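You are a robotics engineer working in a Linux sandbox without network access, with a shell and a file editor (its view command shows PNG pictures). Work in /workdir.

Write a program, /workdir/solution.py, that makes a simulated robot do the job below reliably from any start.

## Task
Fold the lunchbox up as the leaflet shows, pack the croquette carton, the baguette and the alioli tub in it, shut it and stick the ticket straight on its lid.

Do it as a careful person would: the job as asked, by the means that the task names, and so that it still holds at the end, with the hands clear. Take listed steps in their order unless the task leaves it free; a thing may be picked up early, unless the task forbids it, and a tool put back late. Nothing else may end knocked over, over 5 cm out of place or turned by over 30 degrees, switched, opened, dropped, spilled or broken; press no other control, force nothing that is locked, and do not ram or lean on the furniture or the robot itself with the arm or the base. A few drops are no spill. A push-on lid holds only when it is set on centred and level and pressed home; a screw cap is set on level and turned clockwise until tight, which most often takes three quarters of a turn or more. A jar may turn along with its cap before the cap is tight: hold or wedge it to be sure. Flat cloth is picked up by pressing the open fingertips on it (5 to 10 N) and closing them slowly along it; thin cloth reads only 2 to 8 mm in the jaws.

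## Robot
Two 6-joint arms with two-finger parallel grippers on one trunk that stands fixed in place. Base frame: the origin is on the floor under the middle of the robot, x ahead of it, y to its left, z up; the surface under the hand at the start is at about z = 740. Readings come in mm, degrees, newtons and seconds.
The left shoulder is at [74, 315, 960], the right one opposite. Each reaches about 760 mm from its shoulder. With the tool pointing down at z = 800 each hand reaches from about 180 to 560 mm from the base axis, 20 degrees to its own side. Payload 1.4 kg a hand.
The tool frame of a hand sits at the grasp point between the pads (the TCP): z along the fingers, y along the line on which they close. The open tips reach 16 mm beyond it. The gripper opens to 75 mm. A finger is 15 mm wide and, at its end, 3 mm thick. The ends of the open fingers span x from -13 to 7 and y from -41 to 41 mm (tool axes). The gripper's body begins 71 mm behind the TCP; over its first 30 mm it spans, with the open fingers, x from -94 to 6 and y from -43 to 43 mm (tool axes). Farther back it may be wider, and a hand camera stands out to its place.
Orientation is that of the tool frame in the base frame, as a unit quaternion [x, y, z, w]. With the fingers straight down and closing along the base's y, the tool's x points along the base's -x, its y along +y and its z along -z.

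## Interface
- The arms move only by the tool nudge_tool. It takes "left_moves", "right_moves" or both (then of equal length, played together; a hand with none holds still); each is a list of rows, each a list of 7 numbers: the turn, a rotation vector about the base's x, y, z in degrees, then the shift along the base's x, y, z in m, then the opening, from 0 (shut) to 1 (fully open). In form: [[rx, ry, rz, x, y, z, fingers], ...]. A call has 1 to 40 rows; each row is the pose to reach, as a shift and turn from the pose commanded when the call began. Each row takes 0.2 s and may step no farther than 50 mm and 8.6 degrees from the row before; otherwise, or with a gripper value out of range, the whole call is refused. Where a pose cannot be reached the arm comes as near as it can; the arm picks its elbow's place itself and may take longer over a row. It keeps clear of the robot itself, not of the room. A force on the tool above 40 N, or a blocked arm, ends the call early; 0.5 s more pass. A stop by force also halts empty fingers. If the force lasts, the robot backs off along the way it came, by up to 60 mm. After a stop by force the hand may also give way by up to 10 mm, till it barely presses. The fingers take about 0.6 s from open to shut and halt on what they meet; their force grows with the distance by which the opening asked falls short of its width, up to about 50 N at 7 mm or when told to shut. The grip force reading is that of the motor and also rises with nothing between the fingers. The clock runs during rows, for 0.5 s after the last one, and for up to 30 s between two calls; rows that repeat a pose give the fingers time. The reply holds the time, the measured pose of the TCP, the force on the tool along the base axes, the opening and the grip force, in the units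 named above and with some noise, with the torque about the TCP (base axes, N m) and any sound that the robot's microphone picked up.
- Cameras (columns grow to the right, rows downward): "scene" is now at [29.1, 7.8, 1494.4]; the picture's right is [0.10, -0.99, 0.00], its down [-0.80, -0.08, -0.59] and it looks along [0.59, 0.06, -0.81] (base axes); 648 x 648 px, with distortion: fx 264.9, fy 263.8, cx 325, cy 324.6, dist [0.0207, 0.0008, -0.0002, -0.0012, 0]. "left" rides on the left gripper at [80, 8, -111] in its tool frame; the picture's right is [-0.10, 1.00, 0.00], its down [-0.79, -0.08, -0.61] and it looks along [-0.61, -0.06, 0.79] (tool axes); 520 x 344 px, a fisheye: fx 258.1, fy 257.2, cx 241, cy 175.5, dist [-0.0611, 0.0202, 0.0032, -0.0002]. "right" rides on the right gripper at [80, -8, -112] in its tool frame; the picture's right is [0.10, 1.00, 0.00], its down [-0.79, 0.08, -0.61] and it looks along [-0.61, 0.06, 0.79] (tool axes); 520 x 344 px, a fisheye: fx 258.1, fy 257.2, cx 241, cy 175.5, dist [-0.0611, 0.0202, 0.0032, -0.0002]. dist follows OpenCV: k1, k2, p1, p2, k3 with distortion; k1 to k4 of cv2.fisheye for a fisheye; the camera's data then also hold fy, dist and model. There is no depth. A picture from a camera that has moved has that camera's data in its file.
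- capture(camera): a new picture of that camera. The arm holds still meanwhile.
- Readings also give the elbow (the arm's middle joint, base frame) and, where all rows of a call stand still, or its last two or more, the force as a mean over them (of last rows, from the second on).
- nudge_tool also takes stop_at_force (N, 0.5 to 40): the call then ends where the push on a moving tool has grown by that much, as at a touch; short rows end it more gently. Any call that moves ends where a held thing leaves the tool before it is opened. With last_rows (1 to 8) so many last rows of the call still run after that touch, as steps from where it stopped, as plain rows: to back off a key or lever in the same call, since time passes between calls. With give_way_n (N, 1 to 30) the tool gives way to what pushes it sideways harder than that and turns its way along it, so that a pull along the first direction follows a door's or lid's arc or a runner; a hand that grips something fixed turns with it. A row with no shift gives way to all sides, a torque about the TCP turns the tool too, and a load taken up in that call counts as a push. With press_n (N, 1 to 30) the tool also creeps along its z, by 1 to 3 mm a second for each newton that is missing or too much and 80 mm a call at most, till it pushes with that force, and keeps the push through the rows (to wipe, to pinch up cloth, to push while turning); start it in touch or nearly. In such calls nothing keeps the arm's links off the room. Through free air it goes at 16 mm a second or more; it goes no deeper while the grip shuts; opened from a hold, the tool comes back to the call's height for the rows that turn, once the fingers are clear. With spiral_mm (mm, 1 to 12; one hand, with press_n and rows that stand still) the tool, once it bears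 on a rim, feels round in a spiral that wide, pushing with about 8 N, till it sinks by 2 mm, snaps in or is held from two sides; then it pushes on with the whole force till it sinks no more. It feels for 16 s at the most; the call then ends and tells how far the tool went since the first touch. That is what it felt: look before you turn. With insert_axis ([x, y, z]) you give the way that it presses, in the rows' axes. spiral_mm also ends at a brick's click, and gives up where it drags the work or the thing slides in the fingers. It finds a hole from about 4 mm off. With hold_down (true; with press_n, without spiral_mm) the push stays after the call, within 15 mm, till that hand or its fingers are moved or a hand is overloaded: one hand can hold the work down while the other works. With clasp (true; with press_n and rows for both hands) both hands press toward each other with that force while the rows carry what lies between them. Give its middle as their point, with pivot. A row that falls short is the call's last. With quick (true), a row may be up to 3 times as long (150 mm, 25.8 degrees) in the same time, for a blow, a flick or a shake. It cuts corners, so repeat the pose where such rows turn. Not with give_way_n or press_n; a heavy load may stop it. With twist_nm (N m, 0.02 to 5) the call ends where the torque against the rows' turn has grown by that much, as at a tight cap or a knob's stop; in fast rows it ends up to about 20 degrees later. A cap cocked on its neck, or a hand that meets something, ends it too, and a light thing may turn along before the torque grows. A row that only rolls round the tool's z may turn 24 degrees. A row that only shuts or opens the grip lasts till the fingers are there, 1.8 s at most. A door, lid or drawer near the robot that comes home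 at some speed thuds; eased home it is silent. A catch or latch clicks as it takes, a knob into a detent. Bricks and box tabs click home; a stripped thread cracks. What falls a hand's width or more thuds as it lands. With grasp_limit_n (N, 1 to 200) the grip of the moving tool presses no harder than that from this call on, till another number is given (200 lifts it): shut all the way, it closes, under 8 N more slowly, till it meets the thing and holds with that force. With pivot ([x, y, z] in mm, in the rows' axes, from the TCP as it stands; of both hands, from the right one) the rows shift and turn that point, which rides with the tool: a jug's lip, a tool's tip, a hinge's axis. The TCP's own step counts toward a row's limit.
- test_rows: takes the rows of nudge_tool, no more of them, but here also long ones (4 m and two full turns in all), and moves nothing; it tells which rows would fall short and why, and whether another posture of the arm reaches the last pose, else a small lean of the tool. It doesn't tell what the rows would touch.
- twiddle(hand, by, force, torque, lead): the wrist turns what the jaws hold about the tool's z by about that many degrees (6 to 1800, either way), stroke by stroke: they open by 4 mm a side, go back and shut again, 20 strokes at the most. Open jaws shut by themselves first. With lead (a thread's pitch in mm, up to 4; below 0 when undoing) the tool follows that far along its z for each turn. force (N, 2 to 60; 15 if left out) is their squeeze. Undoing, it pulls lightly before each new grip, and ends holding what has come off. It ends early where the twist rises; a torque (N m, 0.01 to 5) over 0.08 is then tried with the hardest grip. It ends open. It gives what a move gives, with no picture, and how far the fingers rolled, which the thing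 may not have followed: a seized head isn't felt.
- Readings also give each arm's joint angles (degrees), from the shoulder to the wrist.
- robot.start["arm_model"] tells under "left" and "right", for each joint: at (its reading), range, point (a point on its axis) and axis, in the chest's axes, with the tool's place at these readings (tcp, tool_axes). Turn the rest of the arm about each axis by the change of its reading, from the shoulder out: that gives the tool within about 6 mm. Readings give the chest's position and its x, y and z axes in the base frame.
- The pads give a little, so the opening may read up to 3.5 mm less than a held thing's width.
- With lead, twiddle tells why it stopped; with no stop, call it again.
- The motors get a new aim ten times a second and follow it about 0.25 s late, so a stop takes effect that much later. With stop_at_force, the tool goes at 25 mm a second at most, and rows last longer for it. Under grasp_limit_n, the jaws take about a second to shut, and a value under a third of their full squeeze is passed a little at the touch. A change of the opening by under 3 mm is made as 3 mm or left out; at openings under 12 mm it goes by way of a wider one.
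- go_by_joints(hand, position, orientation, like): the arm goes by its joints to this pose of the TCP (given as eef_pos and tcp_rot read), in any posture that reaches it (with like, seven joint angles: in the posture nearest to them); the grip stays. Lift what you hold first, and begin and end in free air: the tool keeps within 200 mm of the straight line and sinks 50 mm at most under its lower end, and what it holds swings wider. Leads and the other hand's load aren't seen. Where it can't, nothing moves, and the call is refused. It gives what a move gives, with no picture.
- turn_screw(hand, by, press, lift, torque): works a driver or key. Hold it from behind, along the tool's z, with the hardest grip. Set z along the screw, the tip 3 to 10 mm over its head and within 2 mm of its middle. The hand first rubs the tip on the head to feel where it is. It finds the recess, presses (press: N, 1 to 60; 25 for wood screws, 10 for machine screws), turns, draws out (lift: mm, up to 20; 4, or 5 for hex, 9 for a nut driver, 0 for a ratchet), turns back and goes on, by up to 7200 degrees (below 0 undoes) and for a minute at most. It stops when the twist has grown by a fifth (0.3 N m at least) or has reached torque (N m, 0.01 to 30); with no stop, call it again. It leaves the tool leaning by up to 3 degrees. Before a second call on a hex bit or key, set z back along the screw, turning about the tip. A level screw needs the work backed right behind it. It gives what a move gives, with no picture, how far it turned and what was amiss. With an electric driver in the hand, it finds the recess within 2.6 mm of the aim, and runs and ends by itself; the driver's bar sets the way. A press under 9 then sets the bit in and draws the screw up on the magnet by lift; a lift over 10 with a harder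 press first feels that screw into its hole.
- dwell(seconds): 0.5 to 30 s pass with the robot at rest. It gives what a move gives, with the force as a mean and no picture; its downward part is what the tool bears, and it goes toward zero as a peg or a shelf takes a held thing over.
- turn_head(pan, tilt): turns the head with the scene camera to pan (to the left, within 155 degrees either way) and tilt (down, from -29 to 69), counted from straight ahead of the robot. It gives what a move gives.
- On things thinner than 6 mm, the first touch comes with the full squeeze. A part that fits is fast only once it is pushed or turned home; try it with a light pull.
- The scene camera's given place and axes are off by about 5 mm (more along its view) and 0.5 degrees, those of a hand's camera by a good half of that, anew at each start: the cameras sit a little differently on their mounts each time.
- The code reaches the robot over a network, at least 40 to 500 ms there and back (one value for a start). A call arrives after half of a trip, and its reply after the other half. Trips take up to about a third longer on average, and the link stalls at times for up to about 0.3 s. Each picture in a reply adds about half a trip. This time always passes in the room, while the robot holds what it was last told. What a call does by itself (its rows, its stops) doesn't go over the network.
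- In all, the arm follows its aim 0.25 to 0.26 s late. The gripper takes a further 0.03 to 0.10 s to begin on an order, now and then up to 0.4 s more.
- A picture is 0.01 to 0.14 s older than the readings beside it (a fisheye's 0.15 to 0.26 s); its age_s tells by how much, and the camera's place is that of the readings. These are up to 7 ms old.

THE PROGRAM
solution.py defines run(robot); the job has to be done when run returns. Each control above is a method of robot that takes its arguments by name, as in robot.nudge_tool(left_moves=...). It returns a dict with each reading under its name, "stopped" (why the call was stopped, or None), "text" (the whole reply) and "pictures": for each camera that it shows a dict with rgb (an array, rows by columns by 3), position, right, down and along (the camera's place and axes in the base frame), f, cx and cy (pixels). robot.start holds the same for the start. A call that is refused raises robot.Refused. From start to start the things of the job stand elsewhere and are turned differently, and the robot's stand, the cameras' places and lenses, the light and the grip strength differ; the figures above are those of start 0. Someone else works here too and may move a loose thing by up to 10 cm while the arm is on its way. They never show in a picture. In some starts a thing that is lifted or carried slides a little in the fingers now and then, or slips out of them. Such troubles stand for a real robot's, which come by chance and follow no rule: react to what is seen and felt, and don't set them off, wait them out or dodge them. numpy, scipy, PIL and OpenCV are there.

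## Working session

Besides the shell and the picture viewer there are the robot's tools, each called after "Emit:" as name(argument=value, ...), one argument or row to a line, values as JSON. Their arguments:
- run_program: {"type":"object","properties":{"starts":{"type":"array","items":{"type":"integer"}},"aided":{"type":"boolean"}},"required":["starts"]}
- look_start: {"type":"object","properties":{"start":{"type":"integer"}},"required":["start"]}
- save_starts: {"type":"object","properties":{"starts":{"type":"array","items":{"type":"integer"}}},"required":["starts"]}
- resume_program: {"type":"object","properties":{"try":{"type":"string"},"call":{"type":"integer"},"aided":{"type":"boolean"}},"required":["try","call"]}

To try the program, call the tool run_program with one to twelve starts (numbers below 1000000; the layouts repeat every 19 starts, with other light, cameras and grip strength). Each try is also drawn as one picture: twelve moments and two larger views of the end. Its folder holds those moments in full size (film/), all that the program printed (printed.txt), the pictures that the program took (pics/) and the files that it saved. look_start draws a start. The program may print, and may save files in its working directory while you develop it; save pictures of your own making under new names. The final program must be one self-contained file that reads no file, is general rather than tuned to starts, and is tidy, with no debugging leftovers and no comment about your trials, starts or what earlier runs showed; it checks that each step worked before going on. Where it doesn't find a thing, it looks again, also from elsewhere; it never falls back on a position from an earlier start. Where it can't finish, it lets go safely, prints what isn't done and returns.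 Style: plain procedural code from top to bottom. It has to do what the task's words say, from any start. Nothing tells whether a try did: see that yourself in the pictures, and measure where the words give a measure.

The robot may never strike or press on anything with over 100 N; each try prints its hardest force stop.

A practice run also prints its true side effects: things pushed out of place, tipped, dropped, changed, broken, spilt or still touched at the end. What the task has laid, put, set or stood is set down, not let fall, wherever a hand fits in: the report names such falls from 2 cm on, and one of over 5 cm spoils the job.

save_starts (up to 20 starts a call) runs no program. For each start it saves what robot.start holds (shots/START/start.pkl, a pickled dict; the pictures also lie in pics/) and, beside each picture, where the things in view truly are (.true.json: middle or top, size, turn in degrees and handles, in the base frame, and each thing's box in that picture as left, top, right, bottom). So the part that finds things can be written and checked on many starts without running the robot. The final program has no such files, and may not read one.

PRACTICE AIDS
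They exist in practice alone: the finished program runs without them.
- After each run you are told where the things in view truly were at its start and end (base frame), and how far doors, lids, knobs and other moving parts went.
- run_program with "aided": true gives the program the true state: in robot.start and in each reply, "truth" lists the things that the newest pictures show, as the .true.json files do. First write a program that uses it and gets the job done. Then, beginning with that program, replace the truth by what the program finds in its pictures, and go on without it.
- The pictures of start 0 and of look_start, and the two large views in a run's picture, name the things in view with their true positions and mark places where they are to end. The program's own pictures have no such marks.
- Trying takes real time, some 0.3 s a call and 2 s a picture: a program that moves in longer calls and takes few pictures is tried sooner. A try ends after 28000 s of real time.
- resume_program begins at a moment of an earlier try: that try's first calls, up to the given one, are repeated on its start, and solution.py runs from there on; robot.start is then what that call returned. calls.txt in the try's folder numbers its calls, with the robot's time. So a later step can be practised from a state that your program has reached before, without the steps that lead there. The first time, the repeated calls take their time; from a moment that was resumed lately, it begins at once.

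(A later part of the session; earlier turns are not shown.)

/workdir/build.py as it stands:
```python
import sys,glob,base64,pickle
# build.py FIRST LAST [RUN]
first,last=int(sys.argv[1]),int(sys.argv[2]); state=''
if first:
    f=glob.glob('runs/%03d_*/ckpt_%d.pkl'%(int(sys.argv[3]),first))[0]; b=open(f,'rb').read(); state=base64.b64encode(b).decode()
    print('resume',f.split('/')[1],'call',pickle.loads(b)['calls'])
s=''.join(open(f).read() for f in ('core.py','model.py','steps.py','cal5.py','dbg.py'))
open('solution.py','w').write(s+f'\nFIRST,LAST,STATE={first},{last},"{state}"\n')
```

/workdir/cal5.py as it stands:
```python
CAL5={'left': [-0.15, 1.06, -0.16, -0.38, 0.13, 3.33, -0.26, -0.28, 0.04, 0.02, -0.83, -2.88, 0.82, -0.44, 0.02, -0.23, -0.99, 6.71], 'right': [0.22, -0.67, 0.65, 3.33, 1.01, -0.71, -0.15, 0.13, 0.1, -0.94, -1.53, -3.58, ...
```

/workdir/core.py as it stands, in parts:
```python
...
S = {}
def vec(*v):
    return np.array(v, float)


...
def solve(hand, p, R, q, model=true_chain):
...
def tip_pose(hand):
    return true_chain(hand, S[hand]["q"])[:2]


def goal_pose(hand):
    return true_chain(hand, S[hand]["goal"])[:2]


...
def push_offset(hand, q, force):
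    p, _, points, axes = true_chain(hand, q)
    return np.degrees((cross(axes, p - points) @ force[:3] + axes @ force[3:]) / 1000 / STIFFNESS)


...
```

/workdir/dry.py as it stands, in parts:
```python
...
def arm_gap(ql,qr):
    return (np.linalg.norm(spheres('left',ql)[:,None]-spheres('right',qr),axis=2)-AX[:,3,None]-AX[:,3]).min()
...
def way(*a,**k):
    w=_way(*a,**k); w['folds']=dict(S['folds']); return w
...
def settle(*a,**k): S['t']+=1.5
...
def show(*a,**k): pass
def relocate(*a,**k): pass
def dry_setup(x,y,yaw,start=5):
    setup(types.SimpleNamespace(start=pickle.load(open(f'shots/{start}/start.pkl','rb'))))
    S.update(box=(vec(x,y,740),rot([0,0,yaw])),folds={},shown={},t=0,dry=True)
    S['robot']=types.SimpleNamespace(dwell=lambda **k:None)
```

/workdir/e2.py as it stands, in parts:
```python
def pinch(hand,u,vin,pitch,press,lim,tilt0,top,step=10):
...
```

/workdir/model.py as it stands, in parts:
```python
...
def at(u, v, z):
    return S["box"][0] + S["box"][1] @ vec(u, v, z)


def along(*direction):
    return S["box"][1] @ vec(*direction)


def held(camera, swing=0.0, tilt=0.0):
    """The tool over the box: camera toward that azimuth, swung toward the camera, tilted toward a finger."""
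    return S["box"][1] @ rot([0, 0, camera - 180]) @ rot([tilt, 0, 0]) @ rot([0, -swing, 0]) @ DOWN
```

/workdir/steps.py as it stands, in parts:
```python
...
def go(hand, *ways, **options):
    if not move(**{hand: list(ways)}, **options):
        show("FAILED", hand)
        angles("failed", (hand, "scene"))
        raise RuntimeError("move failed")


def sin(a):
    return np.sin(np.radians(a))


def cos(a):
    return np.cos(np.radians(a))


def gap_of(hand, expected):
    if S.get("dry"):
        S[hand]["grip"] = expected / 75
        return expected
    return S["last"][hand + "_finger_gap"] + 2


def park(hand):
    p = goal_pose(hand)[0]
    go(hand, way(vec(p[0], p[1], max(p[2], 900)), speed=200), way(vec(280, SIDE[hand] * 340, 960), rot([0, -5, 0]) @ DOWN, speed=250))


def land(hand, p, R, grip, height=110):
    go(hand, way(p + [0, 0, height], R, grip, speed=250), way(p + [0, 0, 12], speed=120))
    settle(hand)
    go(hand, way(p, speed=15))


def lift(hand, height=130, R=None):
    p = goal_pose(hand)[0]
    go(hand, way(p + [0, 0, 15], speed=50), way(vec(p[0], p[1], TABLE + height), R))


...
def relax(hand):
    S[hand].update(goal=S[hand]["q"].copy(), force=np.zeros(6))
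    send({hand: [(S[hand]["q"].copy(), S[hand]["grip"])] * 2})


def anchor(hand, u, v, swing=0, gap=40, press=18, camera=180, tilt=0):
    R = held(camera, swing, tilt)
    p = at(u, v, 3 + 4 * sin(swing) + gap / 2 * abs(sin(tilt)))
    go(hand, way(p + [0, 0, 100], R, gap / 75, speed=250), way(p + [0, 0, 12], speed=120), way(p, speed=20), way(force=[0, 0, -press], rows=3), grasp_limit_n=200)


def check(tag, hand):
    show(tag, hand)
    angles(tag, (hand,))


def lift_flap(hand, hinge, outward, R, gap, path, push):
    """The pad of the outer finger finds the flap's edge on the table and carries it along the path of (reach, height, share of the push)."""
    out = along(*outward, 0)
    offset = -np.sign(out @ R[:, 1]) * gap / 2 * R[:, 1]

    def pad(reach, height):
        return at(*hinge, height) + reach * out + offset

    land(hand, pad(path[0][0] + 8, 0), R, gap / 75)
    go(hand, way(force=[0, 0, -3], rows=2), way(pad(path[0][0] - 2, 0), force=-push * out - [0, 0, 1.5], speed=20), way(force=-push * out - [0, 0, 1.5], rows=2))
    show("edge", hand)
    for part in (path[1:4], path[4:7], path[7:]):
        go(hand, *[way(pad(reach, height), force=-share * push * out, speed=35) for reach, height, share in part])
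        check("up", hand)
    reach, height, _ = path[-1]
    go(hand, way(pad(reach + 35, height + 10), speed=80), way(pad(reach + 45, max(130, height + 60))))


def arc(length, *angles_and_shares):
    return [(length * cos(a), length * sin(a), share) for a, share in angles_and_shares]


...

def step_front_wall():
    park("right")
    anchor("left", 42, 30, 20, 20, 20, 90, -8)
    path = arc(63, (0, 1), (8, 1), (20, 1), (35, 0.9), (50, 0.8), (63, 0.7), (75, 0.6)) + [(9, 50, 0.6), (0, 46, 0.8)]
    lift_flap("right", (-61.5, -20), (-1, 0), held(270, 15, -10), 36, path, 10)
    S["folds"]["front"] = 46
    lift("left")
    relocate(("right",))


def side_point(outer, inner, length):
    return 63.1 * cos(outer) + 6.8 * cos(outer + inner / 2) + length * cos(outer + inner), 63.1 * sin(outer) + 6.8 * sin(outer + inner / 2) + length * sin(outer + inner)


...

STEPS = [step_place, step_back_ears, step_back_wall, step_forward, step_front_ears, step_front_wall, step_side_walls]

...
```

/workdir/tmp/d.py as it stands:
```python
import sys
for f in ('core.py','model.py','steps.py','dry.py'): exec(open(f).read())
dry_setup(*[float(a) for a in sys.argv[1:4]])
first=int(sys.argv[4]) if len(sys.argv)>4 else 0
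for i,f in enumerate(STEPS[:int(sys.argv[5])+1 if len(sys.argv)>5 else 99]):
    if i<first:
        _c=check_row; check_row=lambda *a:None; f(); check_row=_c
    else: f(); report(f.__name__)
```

Emit:
resume_program(
  try="033_start5",
  call=109,
  aided=true,
)

```text
start 5: the program ran to its end; ended at 171 s after 18 calls; force stops 0; side effects: none; picture: runs/036_start5/film.png
truly, at the start (base frame, mm): lunchbox middle [352.0, 15.0, 741.0], turned -94.0 degrees; croquette carton middle [649.0, 225.0, 756.0], turned -86.0 degrees; lunchbox inside top [356.0, 14.0, 743.0], turned -94.0 degrees; baguette middle [661.0, 354.0, 755.0], turned 151.0 degrees; alioli tub middle [465.0, 390.0, 762.0], turned 42.0 degrees; ticket middle [598.0, -298.0, 815.0], turned -98.0 degrees; lunchbox left inner wall middle [365.0, 218.0, 741.0], turned to 0.0 degrees (shut 90.0, open 0.0); lunchbox right front ear middle [252.0, -107.0, 741.0], turned to -0.0 degrees (shut 90.0, open 0.0); lunchbox left wall top middle [363.0, 184.0, 741.0], turned to 0.0 degrees (shut 90.0, open 0.0); lunchbox left outer wall middle [361.0, 149.0, 741.0], turned to 0.0 degrees (shut 90.0, open 0.0); lunchbox front wall middle [260.0, 21.0, 741.0], turned to 0.0 degrees (shut 90.0, open 0.0); lunchbox right outer wall middle [343.0, -120.0, 741.0], turned to 0.0 degrees (shut 90.0, open 0.0); lunchbox right wall top middle [341.0, -155.0, 741.0], turned to 0.0 degrees (shut 90.0, open 0.0); lunchbox left back ear middle [452.0, 136.0, 741.0], turned to 0.0 degrees (shut 90.0, open 0.0); lunchbox left front ear middle [269.0, 148.0, 741.0], turned to -0.0 degrees (shut 90.0, open 0.0); lunchbox right inner wall middle [339.0, -189.0, 741.0], turned to 0.0 degrees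 (shut 90.0, open 0.0)
truly, at the end (base frame, mm): lunchbox middle [414.0, -1.0, 742.0], turned -92.0 degrees; croquette carton middle [649.0, 225.0, 756.0], turned -86.0 degrees; lunchbox inside top [418.0, -1.0, 743.0], turned -92.0 degrees; baguette middle [661.0, 354.0, 755.0], turned 151.0 degrees; alioli tub middle [465.0, 390.0, 762.0], turned 42.0 degrees; ticket middle [598.0, -298.0, 815.0], turned -98.0 degrees; lunchbox left front ear middle [325.0, 99.0, 769.0], turned to 94.2 degrees (shut 90.0, open 0.0); lunchbox front wall middle [321.0, 2.0, 742.0], turned to -0.0 degrees (shut 90.0, open 0.0); lunchbox right front ear middle [319.0, -110.0, 766.0], turned to 64.8 degrees (shut 90.0, open 0.0); lunchbox left outer wall middle [418.0, 134.0, 742.0], turned to 0.0 degrees (shut 90.0, open 0.0); lunchbox left wall top middle [419.0, 168.0, 742.0], turned to -0.0 degrees (shut 90.0, open 0.0); lunchbox right outer wall middle [410.0, -136.0, 742.0], turned to 0.0 degrees (shut 90.0, open 0.0); lunchbox left back ear middle [500.0, 109.0, 774.0], turned to 62.1 degrees (shut 90.0, open 0.0); lunchbox right wall top middle [409.0, -171.0, 742.0], turned to -0.0 degrees (shut 90.0, open 0.0); lunchbox left inner wall middle [420.0, 203.0, 742.0], turned to -0.0 degrees (shut 90.0, open 0.0); lunchbox right back ear middle [493.0, -115.0, 775.0], turned to 65.6 degrees (shut 90.0, open 0.0)
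truly, parts that move: lunchbox left inner wall turns from 90 (shut) to 0 (open) degrees: 0 at the start, 0 to 0 on the way, -0 at the end; lunchbox right front ear turns from 90 (shut) to 0 (open) degrees: -0 at the start, -0 to 129.5 on the way, 64.8 at the end; lunchbox left wall top turns from 90 (shut) to 0 (open) degrees: 0 at the start, 0 to 0 on the way, -0 at the end; lunchbox left outer wall turns from 90 (shut) to 0 (open) degrees: 0 at the start, 0 to 0 on the way, 0 at the end; lunchbox front wall turns from 90 (shut) to 0 (open) degrees: 0 at the start, 0 to 0.2 on the way, -0 at the end; lunchbox right outer wall turns from 90 (shut) to 0 (open) degrees: 0 at the start, 0 to 0 on the way, 0 at the end; lunchbox right wall top turns from 90 (shut) to 0 (open) degrees: 0 at the start, 0 to 0 on the way, -0 at the end; lunchbox left back ear turns from 90 (shut) to 0 (open) degrees: 0 at the start, 0 to 62.1 on the way, 62.1 at the end
===== 5 test_overfold call 109
  ## at #110 [413.9  -1.2  -1.8]  LBE=62 LFE=64 RBE=66 RFE=65
sweep t=162 l tip [-85.8  70.3  38. ] err [  2.2 -13.4  -0.4] rot 3.3 F [-3.  3.  1.] M [ 4.  0. -3.] gap 0.0
  ## sweep #115 [413.9  -1.2  -1.8]  LFE=132 RBE=66 RFE=65
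sweep t=163 l tip [-86.5  61.6  31.4] err [  1.5 -13.1  -1.5] rot 3.1 F [-2.  2.  2.] M [ 1.  2. -6.] gap 0.0
  ## sweep #117 [413.9  -1.2  -1.8]  LFE=144 RBE=66 RFE=65
sweep t=164 l tip [-87.   56.8  21.6] err [  1.  -10.6  -3.8] rot 2.5 F [-3.  2.  2.] M [-4.  4. -3.] gap 0.0
  ## sweep #119 [413.9  -1.2  -1.8]  LFE=158 RBE=66 RFE=65
sweep t=166 l tip [-87.6  59.4   9.8] err [ 0.4 -2.9 -6.4] rot 0.3 F [-1.  3. 10.] M [-2. 26. -8.] gap 0.0
  ## sweep #121 [413.9  -1.2  -1.8]  LFE=172 RBE=66 RFE=65
sweep t=167 l tip [-88.3  60.1   8.9] err [-0.3  0.1  1.5] rot 0.3 F [-0.  1. 11.] M [-2.  6. -4.] gap 0.0
  ## sweep #123 [413.9  -1.2  -1.8]  LFE=172 RBE=66 RFE=65
  ## at #126 [413.9  -1.2  -1.8]  LBE=62 LFE=94 RBE=66 RFE=65
  ## at #127 [413.9  -1.2  -1.8]  LBE=62 LFE=94 RBE=66 RFE=65
```

```bash
cd /workdir
cp tmp/steps_main.py steps.py && python3 - <<'E'
s=open('steps.py').read()
i=s.index("def lift_flap"); j=s.index("def arc(")
s=s[:i]+'''def lift_flap(hand, hinge, outward, R, gap, path, push, aside=0.0):
    """The pad of the outer finger finds the flap's edge on the table and carries it along the path of (reach, height, share of the push)."""
    out = along(*outward, 0)
    inward = -out + aside * along(0, 1, 0)
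    offset = -np.sign(out @ R[:, 1]) * gap / 2 * R[:, 1]

    def pad(reach, height):
        return at(*hinge, height) + reach * out + offset

    land(hand, pad(path[0][0] + 7, 0), R, gap / 75)
    go(hand, way(force=[0, 0, -3.5], rows=2), way(pad(path[0][0] - 1, 0), force=-3 * out - [0, 0, 3.5], speed=20), way(force=-push * out - [0, 0, 3], rows=2), way(force=push * inward - [0, 0, 1], rows=2))
    show("edge", hand)
    for part in (path[1:4], path[4:7], path[7:]):
        if part:
            go(hand, *[way(pad(reach, height), force=share * push * inward, speed=35) for reach, height, share in part])
            check("up", hand)
    reach, height, _ = path[-1]
    go(hand, way(pad(reach + 35, height), speed=80), way(pad(reach + 45, max(110, height + 50))))


'''+s[j:]
i=s.index("def step_front_wall"); j=s.index("def side_point")
s=s[:i]+'''def step_front_lift():
    park("right")
    anchor("left", 85, 35, 15, 30, 13, 180, -24)
    path = arc(63, (0, 1), (8, 1), (20, 1), (35, 1), (50, 1), (60, 1), (70, 1))
    lift_flap("right", (-61.5, -24), (-1, 0), held(270, 0, -7), 50, path, 6.5, 0.2)
    S["folds"]["front"] = 33
    lift("left")
    park("left")
    relocate(("right",))


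def crease_torque(angle, rest):
    return 0.011 * min(angle - rest, 0.36 * angle + 16)


def step_front_crease():
    rest = S["folds"]["front"]
    start = S["box"][0].copy()

    def on_wall(angle, lean, gap=None, press=0.0, moment=0.0, inward=0.0, aside=0.0, **options):
        R = held(270, 8, lean)
        S["folds"]["front"] = angle
        p = at(-61.5 - 44 * cos(angle), -36, 1.5 + 44 * sin(angle)) + aside * np.sign(along(1, 0, 0) @ R[:, 1]) * R[:, 1]
        return way(p, R, None if gap is None else gap / 75, along(inward, 0, -press), torque=along(0, moment, 0), **options)

    lean = max(rest - 90, -42)
    w = on_wall(rest, lean, 30, aside=3)
    go("right", way(w["p"] - 45 * w["R"][:, 2] + [0, 0, 40], w["R"], w["grip"]), way(w["p"] - 35 * w["R"][:, 2]))
    settle("right")
    go("right", w, on_wall(lean + 90, lean, 0, rows=6), grasp_limit_n=200)
    check("gripped", "right")
    for part in ((lean + 95, 75, 90), (105, 118, 130)):
        ways = []
        for angle in part:
            torque = crease_torque(angle, rest)
            press = torque / 0.09 + max(0, angle - 100) / 3
            S["box"][0][:] = start + vec(-35, 0, 0) * np.clip((angle - 60) / 40, 0, 1)
            ways.append(on_wall(angle, angle - 90, None, press, torque + press * 0.044 * cos(angle), speed=60))
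        go("right", *ways)
        check("stroke", "right")
    go("right", on_wall(130, 40, 20, 19, 0.15, 3, 8.5, rows=4))
    check("open", "right")
    for angle, lean, inward in ((145, 30, 3), (160, 15, 2), (175, 3, 0)):
        go("right", on_wall(angle, lean, 30, 21, 0, inward, 13.5, speed=40))
        check("down", "right")
    go("right", on_wall(150, 3, 40, 12, 0, 0, 18.5, speed=60), on_wall(120, 3, 50, 4, 0, 0, 22, speed=60))
    go("right", way(goal_pose("right")[0] + [0, 0, 90], speed=100))
    S["folds"]["front"] = 90
    relocate(("right",))


'''+s[j:]
s=s.replace("step_forward, step_front_ears, step_front_wall, step_side_walls]","step_forward, step_front_lift, step_front_crease]")
open('steps.py','w').write(s)
E
python3 tmp/d.py 337 2 -2 4 5; python3 build.py 4 5 32
```

```text
== step_front_lift t=127 r:[ -9  -6  41  32  89 -40]..[ 55  54 115  85  96  39] l:[-9 -6 68 20 75 -9]..[ 24  52 110  71  89  30]
     left back 0 finger [85. 35. 10.]
     both LIMIT -23 [ 85.  35.  10. -58. -24.  62.]
MISS right 21 [341. -36. 777.] [ 36.  70.  45.  86.  63. -58.]
MISS right 117 [344. -36. 775.] [ 35.  84.  17.  86.  61. -60.]
MISS right 33 [405.   6. 758.] [ 35.  85.  15.  86.  61. -60.]
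MISS right 68 [387.  -8. 762.] [ 35.  82.  21.  86.  61. -60.]
MISS right 87 [369. -22. 766.] [ 35.  86.  14.  86.  61. -60.]
== step_front_crease t=167 r:[ 35  13   4 -13  61 -60]..[ 70 116 136  86 125 -31]
     right PLATE -1 wrist [-96. -36.  27.]
     right table -185 finger [ -43.  -69. -186.]
     right base 0 finger [ 61.  22. -24.]
     right front 0 finger [-95. -36.  29.]
     right back 0 finger [56. 21.  4.]
     right lid 0 rail [ 61.  22. -24.]
     right right back ear 6 cam [ 61.  22. -24.]
resume 032_start5 call 73
```

```bash
cd /workdir && cat > tmp/k.py <<'E'
for f in ('core.py','model.py','steps.py','dry.py'): exec(open(f).read())
dry_setup(415,0,0)
for x in (280,310,340,370):
  for sw in (0,15,30,40):
    q=S['right']['q']; out=[]
    for lean in (0,20,30,35,40,45,50):
        q,e=solve('right',vec(x,-36,775),held(270,sw,lean),q); out.append('%d/%d/%d'%tuple(q[3:]) if e<1 else '--')
    print(x,sw,*out)
E
python3 tmp/k.py
```

```text
280 0 41/90/-35 61/75/-44 73/69/-49 79/66/-52 -- -- --
280 15 24/80/-39 46/65/-45 58/59/-50 64/56/-52 71/54/-55 79/52/-57 --
280 30 7/68/-41 30/54/-46 42/48/-49 49/46/-51 56/43/-53 63/41/-56 71/39/-59
280 40 -5/60/-42 18/47/-45 31/41/-48 37/39/-49 44/36/-51 52/34/-54 59/32/-56
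310 0 43/90/-38 66/76/-47 79/70/-51 -- -- -- --
310 15 27/79/-42 51/65/-48 64/60/-52 71/57/-55 79/55/-57 -- --
310 30 10/67/-45 35/54/-49 49/49/-52 56/46/-54 63/44/-56 71/42/-59 79/40/-61
310 40 0/58/-46 24/46/-48 38/41/-51 45/39/-53 52/37/-55 60/35/-57 68/33/-59
340 0 46/90/-42 71/76/-49 -- -- -- -- --
340 15 30/79/-46 56/66/-51 70/60/-55 79/58/-57 -- -- --
340 30 14/66/-48 41/54/-52 55/49/-55 63/47/-57 71/45/-59 80/43/-61 --
340 40 3/57/-49 30/46/-52 44/41/-54 52/39/-56 60/37/-58 68/35/-60 77/34/-62
370 0 50/90/-45 78/77/-52 -- -- -- -- --
370 15 34/78/-48 62/66/-54 79/61/-57 -- -- -- --
370 30 18/65/-51 47/54/-55 62/49/-57 71/47/-59 80/45/-61 -- --
370 40 8/56/-52 36/46/-54 52/41/-57 60/40/-58 68/38/-60 77/36/-62 --
```

```bash
cd /workdir && cat > tmp/k.py <<'E'
for f in ('core.py','model.py','steps.py','dry.py'): exec(open(f).read())
import itertools
dry_setup(415,0,0); rng=np.random.default_rng(0)
def Q(h,p,R,F):
    q,e=solve(h,p,R,S[h]['q']); qc=q+push_offset(h,q,np.r_[F,0,0,0]); L=S[h]['limits']
    return qc,e,min((qc-L[:,0]).min(),(L[:,1]-qc).min())
for sl,tl in ((0,-7),(10,-7)):
  res=[]
  Qr=[Q('right',at(u,-24,z),held(270,sl,tl),F)[0] for u,z,F in ((-100,3,[6.5,1,0]),(-58,62,[6.5,1,0]))]
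  for az,sw,ti,u,v in itertools.product((140,160,180,200),(0,15,30),(-30,-20),(45,100),(35,60)):
        ql,e,m=Q('left',at(u,v,10),held(az,sw,ti),[0,0,-13])
        if e>1 or m<6: continue
        res.append((round(min(arm_gap(ql,q) for q in Qr)),az,sw,ti,u,v,sl,tl,round(m)))
  res.sort(reverse=True)
  for r in res[:4]+[r for r in res if r[3]==-20][:3]+[r for r in res if r[4]==45][:3]: print(*r)
  print()
E
python3 tmp/k.py
```

```text
46 140 30 -30 100 60 0 -7 55
40 160 15 -30 100 60 0 -7 49
31 180 15 -30 100 60 0 -7 60
31 160 30 -30 100 60 0 -7 63
26 140 30 -20 100 60 0 -7 59
20 160 15 -20 100 60 0 -7 47
14 200 0 -20 100 35 0 -7 43
31 140 30 -30 45 60 0 -7 59
30 180 0 -30 45 60 0 -7 53
28 200 0 -30 45 60 0 -7 66

60 140 30 -30 100 60 10 -7 55
57 160 15 -30 100 60 10 -7 49
53 160 30 -30 45 60 10 -7 63
48 180 30 -30 100 60 10 -7 68
34 140 30 -20 100 60 10 -7 59
32 160 15 -20 100 60 10 -7 47
31 180 0 -20 100 60 10 -7 29
53 160 30 -30 45 60 10 -7 63
42 180 0 -30 45 60 10 -7 53
42 140 30 -30 45 60 10 -7 59
```

```bash
cd /workdir && python3 - <<'E'
s=open('steps.py').read()
s=s.replace('anchor("left", 85, 35, 15, 30, 13, 180, -24)','anchor("left", 42, 42, 25, 10, 13, 150, -28)')
s=s.replace('held(270, 0, -7), 50, path, 6.5, 0.2)','held(270, 9, -7), 50, path, 6.5, 0.25)')
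s=s.replace('R = held(270, 8, lean)','R = held(270, 28, lean)').replace('vec(-35, 0, 0) * np.clip','vec(-55, 0, 0) * np.clip')
open('steps.py','w').write(s)
E
python3 tmp/d.py 337 2 -2 4 5; python3 build.py 4 5 32
```

```text
== step_front_lift t=127 r:[ -9  -7  41  21  89 -43]..[ 53  54 118  85  91  39] l:[-9 -6 84 12 61 -9]..[ 22  47 111  71  89   5]
     left left back ear 3 rail [42. 42.  7.]
     both LIMIT -1 [ 42.  42.   7. -63. -24.  60.]
== step_front_crease t=150 r:[ 29   0  72 -46  46 -59]..[ 61  59 158  70 107 -39]
     right PLATE -8 rail [-117.  -52.   50.]
     right front 0 finger [-95. -36.  29.]
resume 032_start5 call 73
```

Emit:
resume_program(
  try="032_start5",
  call=73,
  aided=true,
)

```text
start 5: the program crashed; ended at 133 s after 22 calls; force stops 0; side effects: none; picture: runs/037_start5/film.png
truly, at the start (base frame, mm): lunchbox middle [352.0, 15.0, 741.0], turned -94.0 degrees; croquette carton middle [649.0, 225.0, 756.0], turned -86.0 degrees; lunchbox inside top [356.0, 14.0, 743.0], turned -94.0 degrees; baguette middle [661.0, 354.0, 755.0], turned 151.0 degrees; alioli tub middle [465.0, 390.0, 762.0], turned 42.0 degrees; ticket middle [598.0, -298.0, 815.0], turned -98.0 degrees; lunchbox left inner wall middle [365.0, 218.0, 741.0], turned to 0.0 degrees (shut 90.0, open 0.0); lunchbox right front ear middle [252.0, -107.0, 741.0], turned to -0.0 degrees (shut 90.0, open 0.0); lunchbox left wall top middle [363.0, 184.0, 741.0], turned to 0.0 degrees (shut 90.0, open 0.0); lunchbox left outer wall middle [361.0, 149.0, 741.0], turned to 0.0 degrees (shut 90.0, open 0.0); lunchbox front wall middle [260.0, 21.0, 741.0], turned to 0.0 degrees (shut 90.0, open 0.0); lunchbox right outer wall middle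 [343.0, -120.0, 741.0], turned to 0.0 degrees (shut 90.0, open 0.0); lunchbox right wall top middle [341.0, -155.0, 741.0], turned to 0.0 degrees (shut 90.0, open 0.0); lunchbox left back ear middle [452.0, 136.0, 741.0], turned to 0.0 degrees (shut 90.0, open 0.0); lunchbox left front ear middle [269.0, 148.0, 741.0], turned to -0.0 degrees (shut 90.0, open 0.0); lunchbox right inner wall middle [339.0, -189.0, 741.0], turned to 0.0 degrees (shut 90.0, open 0.0)
truly, at the end (base frame, mm): lunchbox middle [418.0, -3.0, 742.0], turned -91.0 degrees; croquette carton middle [649.0, 225.0, 756.0], turned -86.0 degrees; lunchbox inside top [422.0, -3.0, 743.0], turned -91.0 degrees; baguette middle [661.0, 354.0, 755.0], turned 151.0 degrees; alioli tub middle [465.0, 390.0, 762.0], turned 42.0 degrees; ticket middle [598.0, -298.0, 815.0], turned -98.0 degrees; lunchbox right front ear middle [325.0, -129.0, 742.0], turned to 0.0 degrees (shut 90.0, open 0.0); lunchbox front wall middle [325.0, -2.0, 742.0], turned to 0.4 degrees (shut 90.0, open 0.0); lunchbox right outer wall middle [417.0, -138.0, 742.0], turned to 0.0 degrees (shut 90.0, open 0.0); lunchbox right wall top middle [416.0, -172.0, 742.0], turned to 0.0 degrees (shut 90.0, open 0.0); lunchbox right inner wall middle [416.0, -207.0, 742.0], turned to -0.0 degrees (shut 90.0, open 0.0); lunchbox left front ear middle [327.0, 126.0, 742.0], turned to 0.0 degrees (shut 90.0, open 0.0); lunchbox right back ear middle [499.0, -115.0, 775.0], turned to 65.5 degrees (shut 90.0, open 0.0); lunchbox back wall middle [509.0, -3.0, 752.0], turned to 19.0 degrees (shut 90.0, open 0.0); lunchbox left outer wall middle [419.0, 132.0, 742.0], turned to 0.0 degrees (shut 90.0, open 0.0); lunchbox left wall top middle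 [419.0, 167.0, 742.0], turned to 0.0 degrees (shut 90.0, open 0.0)
truly, parts that move: lunchbox left inner wall turns from 90 (shut) to 0 (open) degrees: 0 at the start, 0 to 0 on the way, 0 at the end; lunchbox right front ear turns from 90 (shut) to 0 (open) degrees: -0 at the start, -0 to -0 on the way, 0 at the end; lunchbox left wall top turns from 90 (shut) to 0 (open) degrees: 0 at the start, 0 to 0 on the way, 0 at the end; lunchbox left outer wall turns from 90 (shut) to 0 (open) degrees: 0 at the start, 0 to 0 on the way, 0 at the end; lunchbox front wall turns from 90 (shut) to 0 (open) degrees: 0 at the start, 0 to 0.4 on the way, 0.4 at the end; lunchbox right outer wall turns from 90 (shut) to 0 (open) degrees: 0 at the start, 0 to 0 on the way, 0 at the end; lunchbox right wall top turns from 90 (shut) to 0 (open) degrees: 0 at the start, 0 to 0 on the way, 0 at the end; lunchbox left back ear turns from 90 (shut) to 0 (open) degrees: 0 at the start, 0 to 62.1 on the way, 62.1 at the end
===== 4 step_front_lift call 73
  ## at #74 [413.8  -1.2  -1.7]  back=19 LBE=62 RBE=66
edge t=120 r tip [-91.3 -29.1   6.4] err [ 7.4 -5.1  3.3] rot 1.5 F [-8. -3. -0.] M [-8. 22.  3.] gap 50.4
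up t=122 r tip [-41.8   0.6  55.9] err [46.5 24.6 16.8] rot 10.7 F [-1.  0. -3.] M [8. 0. 3.] gap 50.1
  ## up #85 [417.8  -2.6  -0.6]  back=19 LBE=62
up t=124 r tip [-9.1 -4.3 81.5] err [49.2 19.7 19.2] rot 11.7 F [-3. -3.  0.] M [ 0. -2. -3.] gap 50.1
  ## up #87 [417.8  -2.6  -0.6]  back=19 LBE=62 RBE=66
  ## at #91 [417.8  -2.6  -0.6]  back=19 LBE=62 RBE=66
===== 5 step_front_crease call 91
  ## at #92 [417.8  -2.6  -0.6]  back=19 LBE=62 RBE=66
   >> 132.7 right hand out of reach, approached as far as the arm can: row 8 (row 8: the arm would meet the robot's body; short by 18.0 mm and 1.0 degrees)
FAILED t=133 r tip [-134.6  -67.5   56.6] err [0. 0. 0.] rot 0.0 F [1. 0. 2.] M [-3.  5.  1.] gap 30.0
  ## failed #95 [417.8  -2.6  -0.6]  back=19 RBE=66
Traceback (most recent call last):
  File "solution.py", line 580, in run
    STEPS[i]()
    ~~~~~~~~^^
  File "solution.py", line 487, in step_front_crease
    go("right", way(w["p"] - 45 * w["R"][:, 2] + [0, 0, 40], w["R"], w["grip"]), way(w["p"] - 35 * w["R"][:, 2]))
    ~~^^^^^^^^^^^^^^^^^^^^^^^^^^^^^^^^^^^^^^^^^^^^^^^^^^^^^^^^^^^^^^^^^^^^^^^^^^^^^^^^^^^^^^^^^^^^^^^^^^^^^^^^^^^
  File "solution.py", line 295, in go
    raise RuntimeError("move failed")
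RuntimeError: move failed
```

```bash
cd /workdir && awk '/^def pinch/,/^def [a-oq-z]/' tmp/steps_old2.py | head -70; grep -n "pinch(" tmp/steps_old1.py tmp/steps_old2.py; grep -v '^$' runs/022_*/printed.txt | head -24 | cut -c1-150
```

```text
def pinch(st, name, length, inset, top, strength):
    """Squeezes the flap's edge and tips the hand about the standing finger."""
    hand, rest = st["hand"], S["folds"].get(name, 0)
    tilt, press = (-1.5, 20) if rest < 8 else (1, 8 + 12 * strength)
    reach = inset + length * cos(rest)
    go(hand, standing(st, tilt, reach, 0, press, rows=6), grasp_limit_n=12 if rest < 8 else 4 + 5 * strength)
    gap = gap_of(hand, reach)
    show("shut", hand)
    refoot(st, gap)
    shrink = inset * np.tan(np.radians(rest + 8))
    tilts = [t for t in ([-0.5, 0.5, 1.5, 3, 5, 7.5] if rest < 8 else [5]) + list(np.arange(11, top, 4.5)) + [top]]
    for low, high, squeeze in ((-5, 13, 12 * strength ** 0.5), (13, 30, 8 * strength ** 0.5), (30, 90, 5.5 * strength ** 0.5)):
        go(hand, *[standing(st, t, gap - inset * (1 - cos(t)) - shrink * sin(t), press=press if t < 13 else 8 + 12 * strength) for t in tilts if low < t <= high], grasp_limit_n=squeeze)
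    show("top", hand)
    angles("top", (hand,))
    S["folds"][name] = max(rest, 0.55 * (rest + top - 3))


def unpinch(st, top, press=12):
tmp/steps_old1.py:88:def step_front_pinch():
tmp/steps_old1.py:101:def step_back_pinch():
tmp/steps_old2.py:84:def pinch(st, name, length, inset, top, strength):
tmp/steps_old2.py:102:def unpinch(st, top, press=12):
tmp/steps_old2.py:146:        pinch(st, hand + " inner", 61.2, 8, 44, 1.0)
tmp/steps_old2.py:147:        unpinch(st, 44)
tmp/steps_old2.py:157:    pinch(st, name, 56.7, 8, top, 0.6)
tmp/steps_old2.py:158:    unpinch(st, top)
===== 2 step_drag call 35
  ## at #36 [360.2   7.   -3.4]  front=12 LI=21 LT=1 RI=21
down t=65 r tip [-2.  -2.1  2.1] err [-2.  -2.1 -0.9] rot 0.4 F [ 0. -0. 11.] gap 75.0
dragged t=66 r tip [26.1 -6.6  2.1] err [-12.1   0.3   0.1] rot 1.7 F [-3.  0. 10.] gap 75.0
  ## dragged #42 [379.    4.   -2.8]  front=12 LI=21 LT=1
===== 3 handover_test call 43
  ## at #44 [379.6   3.   -2.6]  front=12 LI=21 LT=1
  ## 39 #54 [380.1   3.   -2.8]  front=52 LI=21 LT=1 RI=21 RO=1
shut t=96 l tip [-83.5  85.1   4.6] err [-9.5  7.1  0.2] rot 3.7 F [-3.  1. 26.] gap 44.1
  ## taken #62 [380.1   3.   -2.8]  front=52 LI=21 LT=1 RI=21 RO=1
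shut t=100 l tip [-62.3  84.6   4.3] err [-4.3  6.6  0.3] rot 2.6 F [-4.  1. 26.] gap 2.4
  ## 90 #65 [379.3   3.   -2.7]  front=91 LI=21 LT=1 RI=21
open t=102 l tip [-103.5   86.9    2.5] err [-14.5   8.9  -2.1] rot 3.2 F [-1.  1. 27.] gap 69.9
  ## rest #67 [379.1   3.   -2.8]  front=46 LI=21 LT=1 RI=21
  ## rest #69 [379.6   2.9  -3. ]  front=46 LI=21 LT=1 RI=21
shut t=111 l tip [-62.5  84.7   4.4] err [-4.5  6.7  0.3] rot 2.7 F [-3.  1. 26.] gap 2.1
  ## 90 #72 [379.3   3.   -2.7]  front=92 LI=21 LT=1 RI=21
top t=112 l tip [-60.8  84.7   4.3] err [-3.9  6.7 -0.5] rot 2.7 F [-6.  1. 24.] gap 2.7
  ## top #74 [379.3   3.   -2.7]  front=102 LI=21 LT=1 RI=21
open t=116 l tip [-103.3   86.7    2.5] err [-14.3   8.7  -2.1] rot 3.2 F [-2.  1. 27.] gap 69.9
  ## rest #77 [379.1   3.   -2.8]  front=53 LBE=1 LI=21 LO=1 LT=1 RI=21
  ## rest #79 [379.1   3.   -2.8]  front=53 LBE=1 LI=21 LO=1 LT=1 RI=21
shut t=126 l tip [-62.5  84.2   4.4] err [-4.5  6.2  0.3] rot 2.2 F [-3.  1. 26.] gap 2.1
  ## 90 #82 [379.3   3.   -2.7]  front=91 LBE=1 LI=21 LO=1 LT=1 RI=21
```

```bash
cd /workdir && sed -n 48,83p tmp/steps_old2.py; sed -n 102,112p tmp/steps_old2.py; sed -n 88,100p tmp/steps_old1.py; grep -l "front=" runs/0{17,18,19,20,21}_*/printed.txt; grep -v '^$' runs/020_*/printed.txt | head -20 | cut -c1-150
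```

```text
    land(hand, at(u, 0, 3), R, 1)
    go(hand, way(force=[0, 0, -10], rows=3))
    p0, R0 = tip_pose(hand)
    turn = rot([0, 0, yaw]) @ S["box"][1].T
    goal = vec(x, y, TABLE) + turn @ (p0 - S["box"][0])
    goal[2] = TABLE + 3
    shift = goal - p0
    go(hand, way(force=vec(0, 0, -10) + 5 * unit(shift)), way(goal, turn @ R, force=vec(0, 0, -10) + 5 * unit(shift), speed=50), way(force=[0, 0, -8]))
    show("dragged", hand)
    S["box"] = (vec(x, y, TABLE), rot([0, 0, yaw]))
    lift(hand)
    relocate((hand,))


def stance(hand, u, v, outward, camera, swing):
    """One fingertip stands on the card at (u, v); the other is on the side of the flap."""
    outward = along(*outward, 0)
    return dict(hand=hand, foot=at(u, v, 3 + 4 * abs(sin(swing))), sign=np.sign(outward @ held(camera)[:, 1]), camera=camera, swing=swing, outward=outward)


def standing(st, tilt, gap, grip=None, press=20, **options):
    R = held(st["camera"], st["swing"], st["sign"] * tilt)
    return way(st["foot"] + st["sign"] * gap / 2 * R[:, 1], R, grip, vec(0, 0, -press), lever=-st["sign"] * gap / 2, **options)


def stand(st, tilt, gap=75, press=20):
    w = standing(st, tilt, gap)
    land(st["hand"], w["p"], w["R"], gap / 75)
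    go(st["hand"], standing(st, tilt, gap, press=press, rows=4))


def refoot(st, gap):
    p, R = tip_pose(st["hand"])
    st["foot"][:2] += 0.7 * (p - st["sign"] * gap / 2 * R[:, 1] - st["foot"])[:2]


def unpinch(st, top, press=12):
    go(st["hand"], standing(st, top, 75, 1, press, rows=3), standing(st, 3, 75, 1, press), grasp_limit_n=200)


def relax(hand):
    S[hand].update(goal=S[hand]["q"].copy(), force=np.zeros(6))
    send({hand: [(S[hand]["q"].copy(), S[hand]["grip"])] * 2})


def clamp(st, length, rest, inset=3, press=12):
    """Closes the upright jaws on a flap that stands at 45 degrees or more."""
def step_front_pinch():
    pinch_up("right", (-54, -45), (-1, 0), 70, 270, 39)
    S["folds"]["front"] = 14


def step_side_pinches():
    for hand in ("right", "left"):
        s = SIDE[hand]
        go(OTHER[hand], park_way(OTHER[hand]))
        pinch_up(hand, (0, s * 165), (0, s), 69, 180, 48)
        S["folds"][hand + " inner"] = 22


runs/017_start5/printed.txt
runs/018_start5/printed.txt
runs/019_start5/printed.txt
runs/020_start5/printed.txt
runs/021_start5/printed.txt
===== 2 ratchet_test call 35
  ## at #36 [360.2   7.   -3.4]  front=12 LI=21 LT=1 RI=21
shut t=69 r tip [-93.1 -47.4   0.9] err [-4.  -2.4 -2.7] rot 0.6 F [-2. -0. 24.] gap 66.6
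  ## shut #44 [360.    7.   -3.4]  front=12 LI=21 LT=1 RI=21
20 t=72 r tip [-89.1 -47.9  12.8] err [-3.4 -2.9 -1.7] rot 1.4 F [-1. -0. 21.] gap 62.7
  ## 20 #46 [360.2   7.2  -3.3]  front=34 LI=21 LT=1 RI=21
39 t=74 r tip [-82.  -47.7  21. ] err [-2.6 -2.7 -2.6] rot 1.3 F [-4. -2. 19.] gap 58.8
  ## 39 #48 [362.    7.2  -3.3]  front=50 LI=21 LT=1 RI=21
open t=76 r tip [-102.8  -47.4    3. ] err [-11.3  -2.4  -0.7] rot 3.2 F [-2.  0. 25.] gap 74.7
  ## rest #50 [362.1   7.1  -3.3]  front=17 LI=21 LT=1 RI=21
shut t=79 r tip [-96.4 -47.9   1.2] err [-8.1 -2.9 -2.4] rot 2.0 F [-0.  1. 26.] gap 58.8
  ## shut #52 [361.    7.   -3.5]  front=16 LI=21 LT=1 RI=21
shut t=81 r tip [-91.2 -49.9   4.8] err [-33.2  -4.9   1.7] rot 6.6 F [-7. -2. 26.] gap 58.5
  ## shut #54 [361.    7.   -3.5]  front=22 LI=21 LT=1 RI=21
20 t=82 r tip [-90.  -48.3  12.5] err [-8.6 -3.3 -0.4] rot 2.0 F [-4. -1. 21.] gap 57.9
  ## 20 #56 [361.2   7.   -3.7]  front=36 LI=21 LT=1 RI=21
39 t=84 r tip [-81.8 -48.3  20.6] err [-6.3 -3.3  0.2] rot 1.9 F [-5. -2. 20.] gap 57.9
  ## 39 #58 [361.4   7.   -3.7]  front=55 LI=21 LT=1 RI=21
open t=86 r tip [-104.   -47.6    3.2] err [-12.5  -2.6  -0.5] rot 3.5 F [-1.  1. 24.] gap 74.7
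  ## rest #60 [361.3   7.   -3.7]  front=19 LI=21 LT=1 RI=21
```

```bash
cd /workdir && python3 - <<'E'
s=open('steps.py').read()
i=s.index("    land(hand, pad(path[0][0] + 7, 0)"); j=s.index("    for part in (path[1:4]")
s=s[:i]+'''    land(hand, pad(path[0][0] + 7, 0), R, gap / 75)
    show("land", hand)
    go(hand, way(force=[0, 0, -6], rows=3))
    show("press", hand)
    go(hand, way(pad(path[0][0] - 1, 0), force=-6 * out - [0, 0, 6], speed=20))
    show("slide", hand)
    go(hand, way(force=push * inward - 2 * out - [0, 0, 6], rows=2))
    check("edge", hand)
    go(hand, way(force=push * inward - [0, 0, 2.5], rows=2))
    check("light", hand)
    go(hand, way(pad(path[0][0], 4), force=push * inward, rows=2))
    check("4mm", hand)
'''+s[j:]
s=s.replace('anchor("left", 42, 42, 25, 10, 13, 150, -28)','anchor("left", 42, 42, 25, 10, 20, 150, -28)')
open('steps.py','w').write(s)
E
python3 build.py 4 5 32
```

```text
resume 032_start5 call 73
```

Emit:
resume_program(
  try="032_start5",
  call=73,
  aided=true,
)

```text
start 5: the program crashed; ended at 136 s after 29 calls; force stops 0; side effects: none; picture: runs/038_start5/film.png
truly, at the start (base frame, mm): lunchbox middle [352.0, 15.0, 741.0], turned -94.0 degrees; croquette carton middle [649.0, 225.0, 756.0], turned -86.0 degrees; lunchbox inside top [356.0, 14.0, 743.0], turned -94.0 degrees; baguette middle [661.0, 354.0, 755.0], turned 151.0 degrees; alioli tub middle [465.0, 390.0, 762.0], turned 42.0 degrees; ticket middle [598.0, -298.0, 815.0], turned -98.0 degrees; lunchbox left inner wall middle [365.0, 218.0, 741.0], turned to 0.0 degrees (shut 90.0, open 0.0); lunchbox right front ear middle [252.0, -107.0, 741.0], turned to -0.0 degrees (shut 90.0, open 0.0); lunchbox left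 wall top middle [363.0, 184.0, 741.0], turned to 0.0 degrees (shut 90.0, open 0.0); lunchbox left outer wall middle [361.0, 149.0, 741.0], turned to 0.0 degrees (shut 90.0, open 0.0); lunchbox front wall middle [260.0, 21.0, 741.0], turned to 0.0 degrees (shut 90.0, open 0.0); lunchbox right outer wall middle [343.0, -120.0, 741.0], turned to 0.0 degrees (shut 90.0, open 0.0); lunchbox right wall top middle [341.0, -155.0, 741.0], turned to 0.0 degrees (shut 90.0, open 0.0); lunchbox left back ear middle [452.0, 136.0, 741.0], turned to 0.0 degrees (shut 90.0, open 0.0); lunchbox left front ear middle [269.0, 148.0, 741.0], turned to -0.0 degrees (shut 90.0, open 0.0); lunchbox right inner wall middle [339.0, -189.0, 741.0], turned to 0.0 degrees (shut 90.0, open 0.0)
truly, at the end (base frame, mm): lunchbox middle [416.0, -2.0, 742.0], turned -91.0 degrees; croquette carton middle [649.0, 225.0, 756.0], turned -86.0 degrees; lunchbox inside top [420.0, -2.0, 743.0], turned -91.0 degrees; baguette middle [661.0, 354.0, 755.0], turned 151.0 degrees; alioli tub middle [465.0, 390.0, 762.0], turned 42.0 degrees; ticket middle [598.0, -298.0, 815.0], turned -98.0 degrees; lunchbox right front ear middle [322.0, -128.0, 742.0], turned to 0.0 degrees (shut 90.0, open 0.0); lunchbox front wall middle [324.0, 0.0, 742.0], turned to 0.7 degrees (shut 90.0, open 0.0); lunchbox right outer wall middle [413.0, -137.0, 742.0], turned to 0.1 degrees (shut 90.0, open 0.0); lunchbox right wall top middle [413.0, -172.0, 742.0], turned to 0.0 degrees (shut 90.0, open 0.0); lunchbox right inner wall middle [412.0, -206.0, 742.0], turned to 0.0 degrees (shut 90.0, open 0.0); lunchbox left front ear middle [327.0, 127.0, 742.0], turned to 0.0 degrees (shut 90.0, open 0.0); lunchbox right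 back ear middle [496.0, -115.0, 775.0], turned to 65.5 degrees (shut 90.0, open 0.0); lunchbox back wall middle [508.0, -4.0, 752.0], turned to 19.1 degrees (shut 90.0, open 0.0); lunchbox left outer wall middle [419.0, 133.0, 742.0], turned to 0.1 degrees (shut 90.0, open 0.0); lunchbox left wall top middle [420.0, 168.0, 742.0], turned to -0.0 degrees (shut 90.0, open 0.0)
truly, parts that move: lunchbox left inner wall turns from 90 (shut) to 0 (open) degrees: 0 at the start, 0 to 0 on the way, 0 at the end; lunchbox right front ear turns from 90 (shut) to 0 (open) degrees: -0 at the start, -0 to -0 on the way, 0 at the end; lunchbox left wall top turns from 90 (shut) to 0 (open) degrees: 0 at the start, 0 to 0 on the way, -0 at the end; lunchbox left outer wall turns from 90 (shut) to 0 (open) degrees: 0 at the start, 0 to 0.1 on the way, 0.1 at the end; lunchbox front wall turns from 90 (shut) to 0 (open) degrees: 0 at the start, 0 to 0.7 on the way, 0.7 at the end; lunchbox right outer wall turns from 90 (shut) to 0 (open) degrees: 0 at the start, 0 to 0.1 on the way, 0.1 at the end; lunchbox right wall top turns from 90 (shut) to 0 (open) degrees: 0 at the start, 0 to 0 on the way, 0 at the end; lunchbox left back ear turns from 90 (shut) to 0 (open) degrees: 0 at the start, 0 to 62.1 on the way, 62.1 at the end
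===== 4 step_front_lift call 73
  ## at #74 [413.8  -1.2  -1.7]  back=19 LBE=62 RBE=66
land t=117 r tip [-109.2  -27.9    4. ] err [-2.5 -3.8  0.9] rot 1.2 F [-1. -0.  5.] M [-4. 22.  0.] gap 50.1
press t=118 r tip [-110.3  -27.6    3. ] err [-3.6 -3.6 -0. ] rot 1.3 F [-1. -0.  9.] M [-9. 19.  3.] gap 49.8
slide t=120 r tip [-105.1  -31.     3.3] err [-6.4 -7.   0.3] rot 2.2 F [-10.  -3.  11.] M [-10.  33.  -6.] gap 50.7
edge t=121 r tip [-92.9 -28.8   5.5] err [ 5.8 -4.8  2.4] rot 1.2 F [-8. -4.  4.] M [-8. 34. -2.] gap 50.7
  ## edge #86 [415.6  -2.   -1.6]  back=19 LBE=62
light t=122 r tip [-93.2 -28.    5.9] err [ 5.5 -3.9  2.9] rot 1.0 F [-6. -3.  2.] M [-8. 23.  5.] gap 50.7
  ## light #88 [415.6  -2.   -1.6]  back=19 LBE=62
4mm t=123 r tip [-93.  -27.6   7.1] err [ 6.6 -3.6  0.1] rot 1.1 F [-3. -0. -3.] M [-1. 16.  2.] gap 50.4
  ## 4mm #90 [415.6  -2.   -1.6]  back=19 LBE=62
up t=125 r tip [-42.5  -0.6  55.8] err [45.8 23.4 16.6] rot 10.9 F [-0.  0. -2.] M [5. 5. 2.] gap 50.1
  ## up #92 [416.4  -2.   -1.2]  back=19 front=1 LBE=62
up t=127 r tip [-9.5 -3.5 81.1] err [48.7 20.5 18.8] rot 11.6 F [-4. -3.  0.] M [ 6. -2. -1.] gap 50.1
  ## up #94 [416.4  -2.   -1.2]  back=19 front=1 LBE=62 RBE=66
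  ## at #98 [416.4  -2.   -1.2]  back=19 front=1 LBE=62 RBE=66
===== 5 step_front_crease call 98
  ## at #99 [416.4  -2.   -1.2]  back=19 front=1 LBE=62 RBE=66
   >> 136.0 right hand out of reach, approached as far as the arm can: row 8 (row 8: the arm would meet the robot's body; short by 24.0 mm and 1.0 degrees)
FAILED t=136 r tip [-135.2  -64.1   63.9] err [0. 0. 0.] rot 0.0 F [1. 1. 2.] M [-1.  7.  0.] gap 30.0
  ## failed #102 [416.4  -2.   -1.2]  back=19 front=1 RBE=66
Traceback (most recent call last):
  File "solution.py", line 589, in run
    STEPS[i]()
    ~~~~~~~~^^
  File "solution.py", line 496, in step_front_crease
    go("right", way(w["p"] - 45 * w["R"][:, 2] + [0, 0, 40], w["R"], w["grip"]), way(w["p"] - 35 * w["R"][:, 2]))
    ~~^^^^^^^^^^^^^^^^^^^^^^^^^^^^^^^^^^^^^^^^^^^^^^^^^^^^^^^^^^^^^^^^^^^^^^^^^^^^^^^^^^^^^^^^^^^^^^^^^^^^^^^^^^^
  File "solution.py", line 295, in go
    raise RuntimeError("move failed")
RuntimeError: move failed
```

```bash
cd /workdir
python3 - <<'E'
s=open('steps.py').read()
i=s.index("    land(hand, pad(path[0][0] + 7, 0)"); j=s.index("    for part in (path[1:4]")
s=s[:i]+'''    land(hand, pad(path[0][0] + 8, 0), R, gap / 75)
    go(hand, way(force=[0, 0, -3], rows=2), way(pad(path[0][0] - 2, 0), force=-push * out - [0, 0, 1.5], speed=20), way(force=-push * out - [0, 0, 1.5], rows=2))
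    show("edge", hand)
'''+s[j:]
i=s.index("def step_front_lift"); j=s.index("def crease_torque")
s=s[:i]+'''def pinch(hand, hinge, outward, length, camera, top, swing=0.0, carry=(0, 0, 0)):
    """One fingertip stands by the hinge, the other squeezes the flap's edge, and the hand tips over the standing one."""
    inset, out = 8, along(*outward, 0)
    sign = np.sign(out @ held(camera)[:, 1])
    foot = at(*hinge, 3) - inset * out
    start = S["box"][0].copy()

    def standing(tilt, gap, grip=None, **options):
        share = np.clip((tilt - 12) / (top - 12), 0, 1)
        R = held(camera, swing * share, sign * tilt)
        S["box"][0][:] = start + share * np.asarray(carry)
        return way(foot + S["box"][0] - start + sign * gap / 2 * R[:, 1] + [0, 0, 4 * sin(swing * share)], R, grip, vec(0, 0, -20), lever=-sign * gap / 2, **options)

    w = standing(-1.5, 75)
    land(hand, w["p"], w["R"], 1)
    go(hand, standing(-1.5, 75, rows=4))
    go(hand, standing(-1.5, inset + length, 0, rows=6), grasp_limit_n=12)
    gap = gap_of(hand, inset + length)
    show("shut", hand)
    p, R = tip_pose(hand)
    foot[:2] += 0.7 * (p - sign * gap / 2 * R[:, 1] - foot)[:2]
    tilts = [-0.5, 0.5, 1.5, 3, 5, 7.5, *np.arange(11, top, 4.5), top]
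    for low, high, squeeze in ((-5, 13, 12), (13, 30, 8), (30, 90, 5.5)):
        go(hand, *[standing(t, gap - inset * (1 - cos(t)) - sin(t)) for t in tilts if low < t <= high], grasp_limit_n=squeeze)
    check("top", hand)
    return standing


def step_front_lift():
    park("right")
    S["standing"] = None
    standing = pinch("left", (-61.5, 52), (-1, 0), 63, 90, 46, 26)
    S["folds"]["front"] = 47


'''+s[j:]
i=s.index("    lean = max(rest - 90, -42)"); j=s.index('    for part in ((lean + 95')
s=s[:i]+'''    lean = max(held_at - 90, -38)
    w = on_wall(held_at, lean, 30, aside=2)
    go("right", way(w["p"] - 30 * w["R"][:, 2] + [15, 0, 50], w["R"], w["grip"]), way(w["p"] - 30 * w["R"][:, 2]))
    settle("right")
    go("right", w, on_wall(held_at, lean, 0, rows=6), grasp_limit_n=200)
    check("gripped", "right")
    relax("left")
    p, R = tip_pose("left")
    go("left", way(grip=1, rows=3), way(p - 50 * R[:, 2], speed=80), way(p - 50 * R[:, 2] + [0, 0, 60], held(100, 20, 0)), grasp_limit_n=200)
    park("left")
    check("alone", "right")
'''+s[j:]
s=s.replace('''    rest = S["folds"]["front"]
    start = S["box"][0].copy()
''','''    held_at, rest = S["folds"]["front"], 18
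    start = S["box"][0].copy()
''').replace("-36, 1.5 + 44","-48, 1.5 + 44")
open('steps.py','w').write(s)
E
python3 tmp/d.py 337 2 -2 4 5; python3 build.py 4 5 32
```

```text
== step_front_lift t=117 r:[-9 -6 41 67 89 -9]..[ 39  54 110  85  91  39] l:[ -3  -6  60  36  47 -64]..[ 49  68 114  84  91 -10]
     left base 3 finger [-77.  52.  29.]
resume 032_start5 call 73Traceback (most recent call last):
  File "/workdir/tmp/d.py", line 8, in <module>
    else: f(); report(f.__name__)
          ~^^
  File "<string>", line 231, in step_front_crease
  File "<string>", line 64, in relax
  File "<string>", line 143, in send
AttributeError: 'types.SimpleNamespace' object has no attribute 'nudge_tool'
```

```bash
cd /workdir && echo "def relax(h): S[h]['force']=np.zeros(6)" >> dry.py && python3 tmp/d.py 337 2 -2 5 5
```

```text
MISS left 6 [343.  57. 777.] [ 26.  68.  56.  86.  47. -65.]
MISS left 25 [351.  63. 785.] [ 25.  69.  52.  86.  48. -67.]
MISS left 47 [359.  68. 793.] [ 24.  71.  47.  86.  48. -68.]
MISS left 78 [367.  74. 800.] [ 23.  74.  39.  86.  49. -69.]
== step_front_crease t=149 r:[ -4 -19  74 -39  47 -61]..[ 55  59 157  70 100 -10] l:[ -9  -6  39  41  47 -69]..[ 34  74 112  86  89  -9]
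     left base 2 finger [-77.  52.  29.]
     right front 0 finger [-91. -48.  34.]
```

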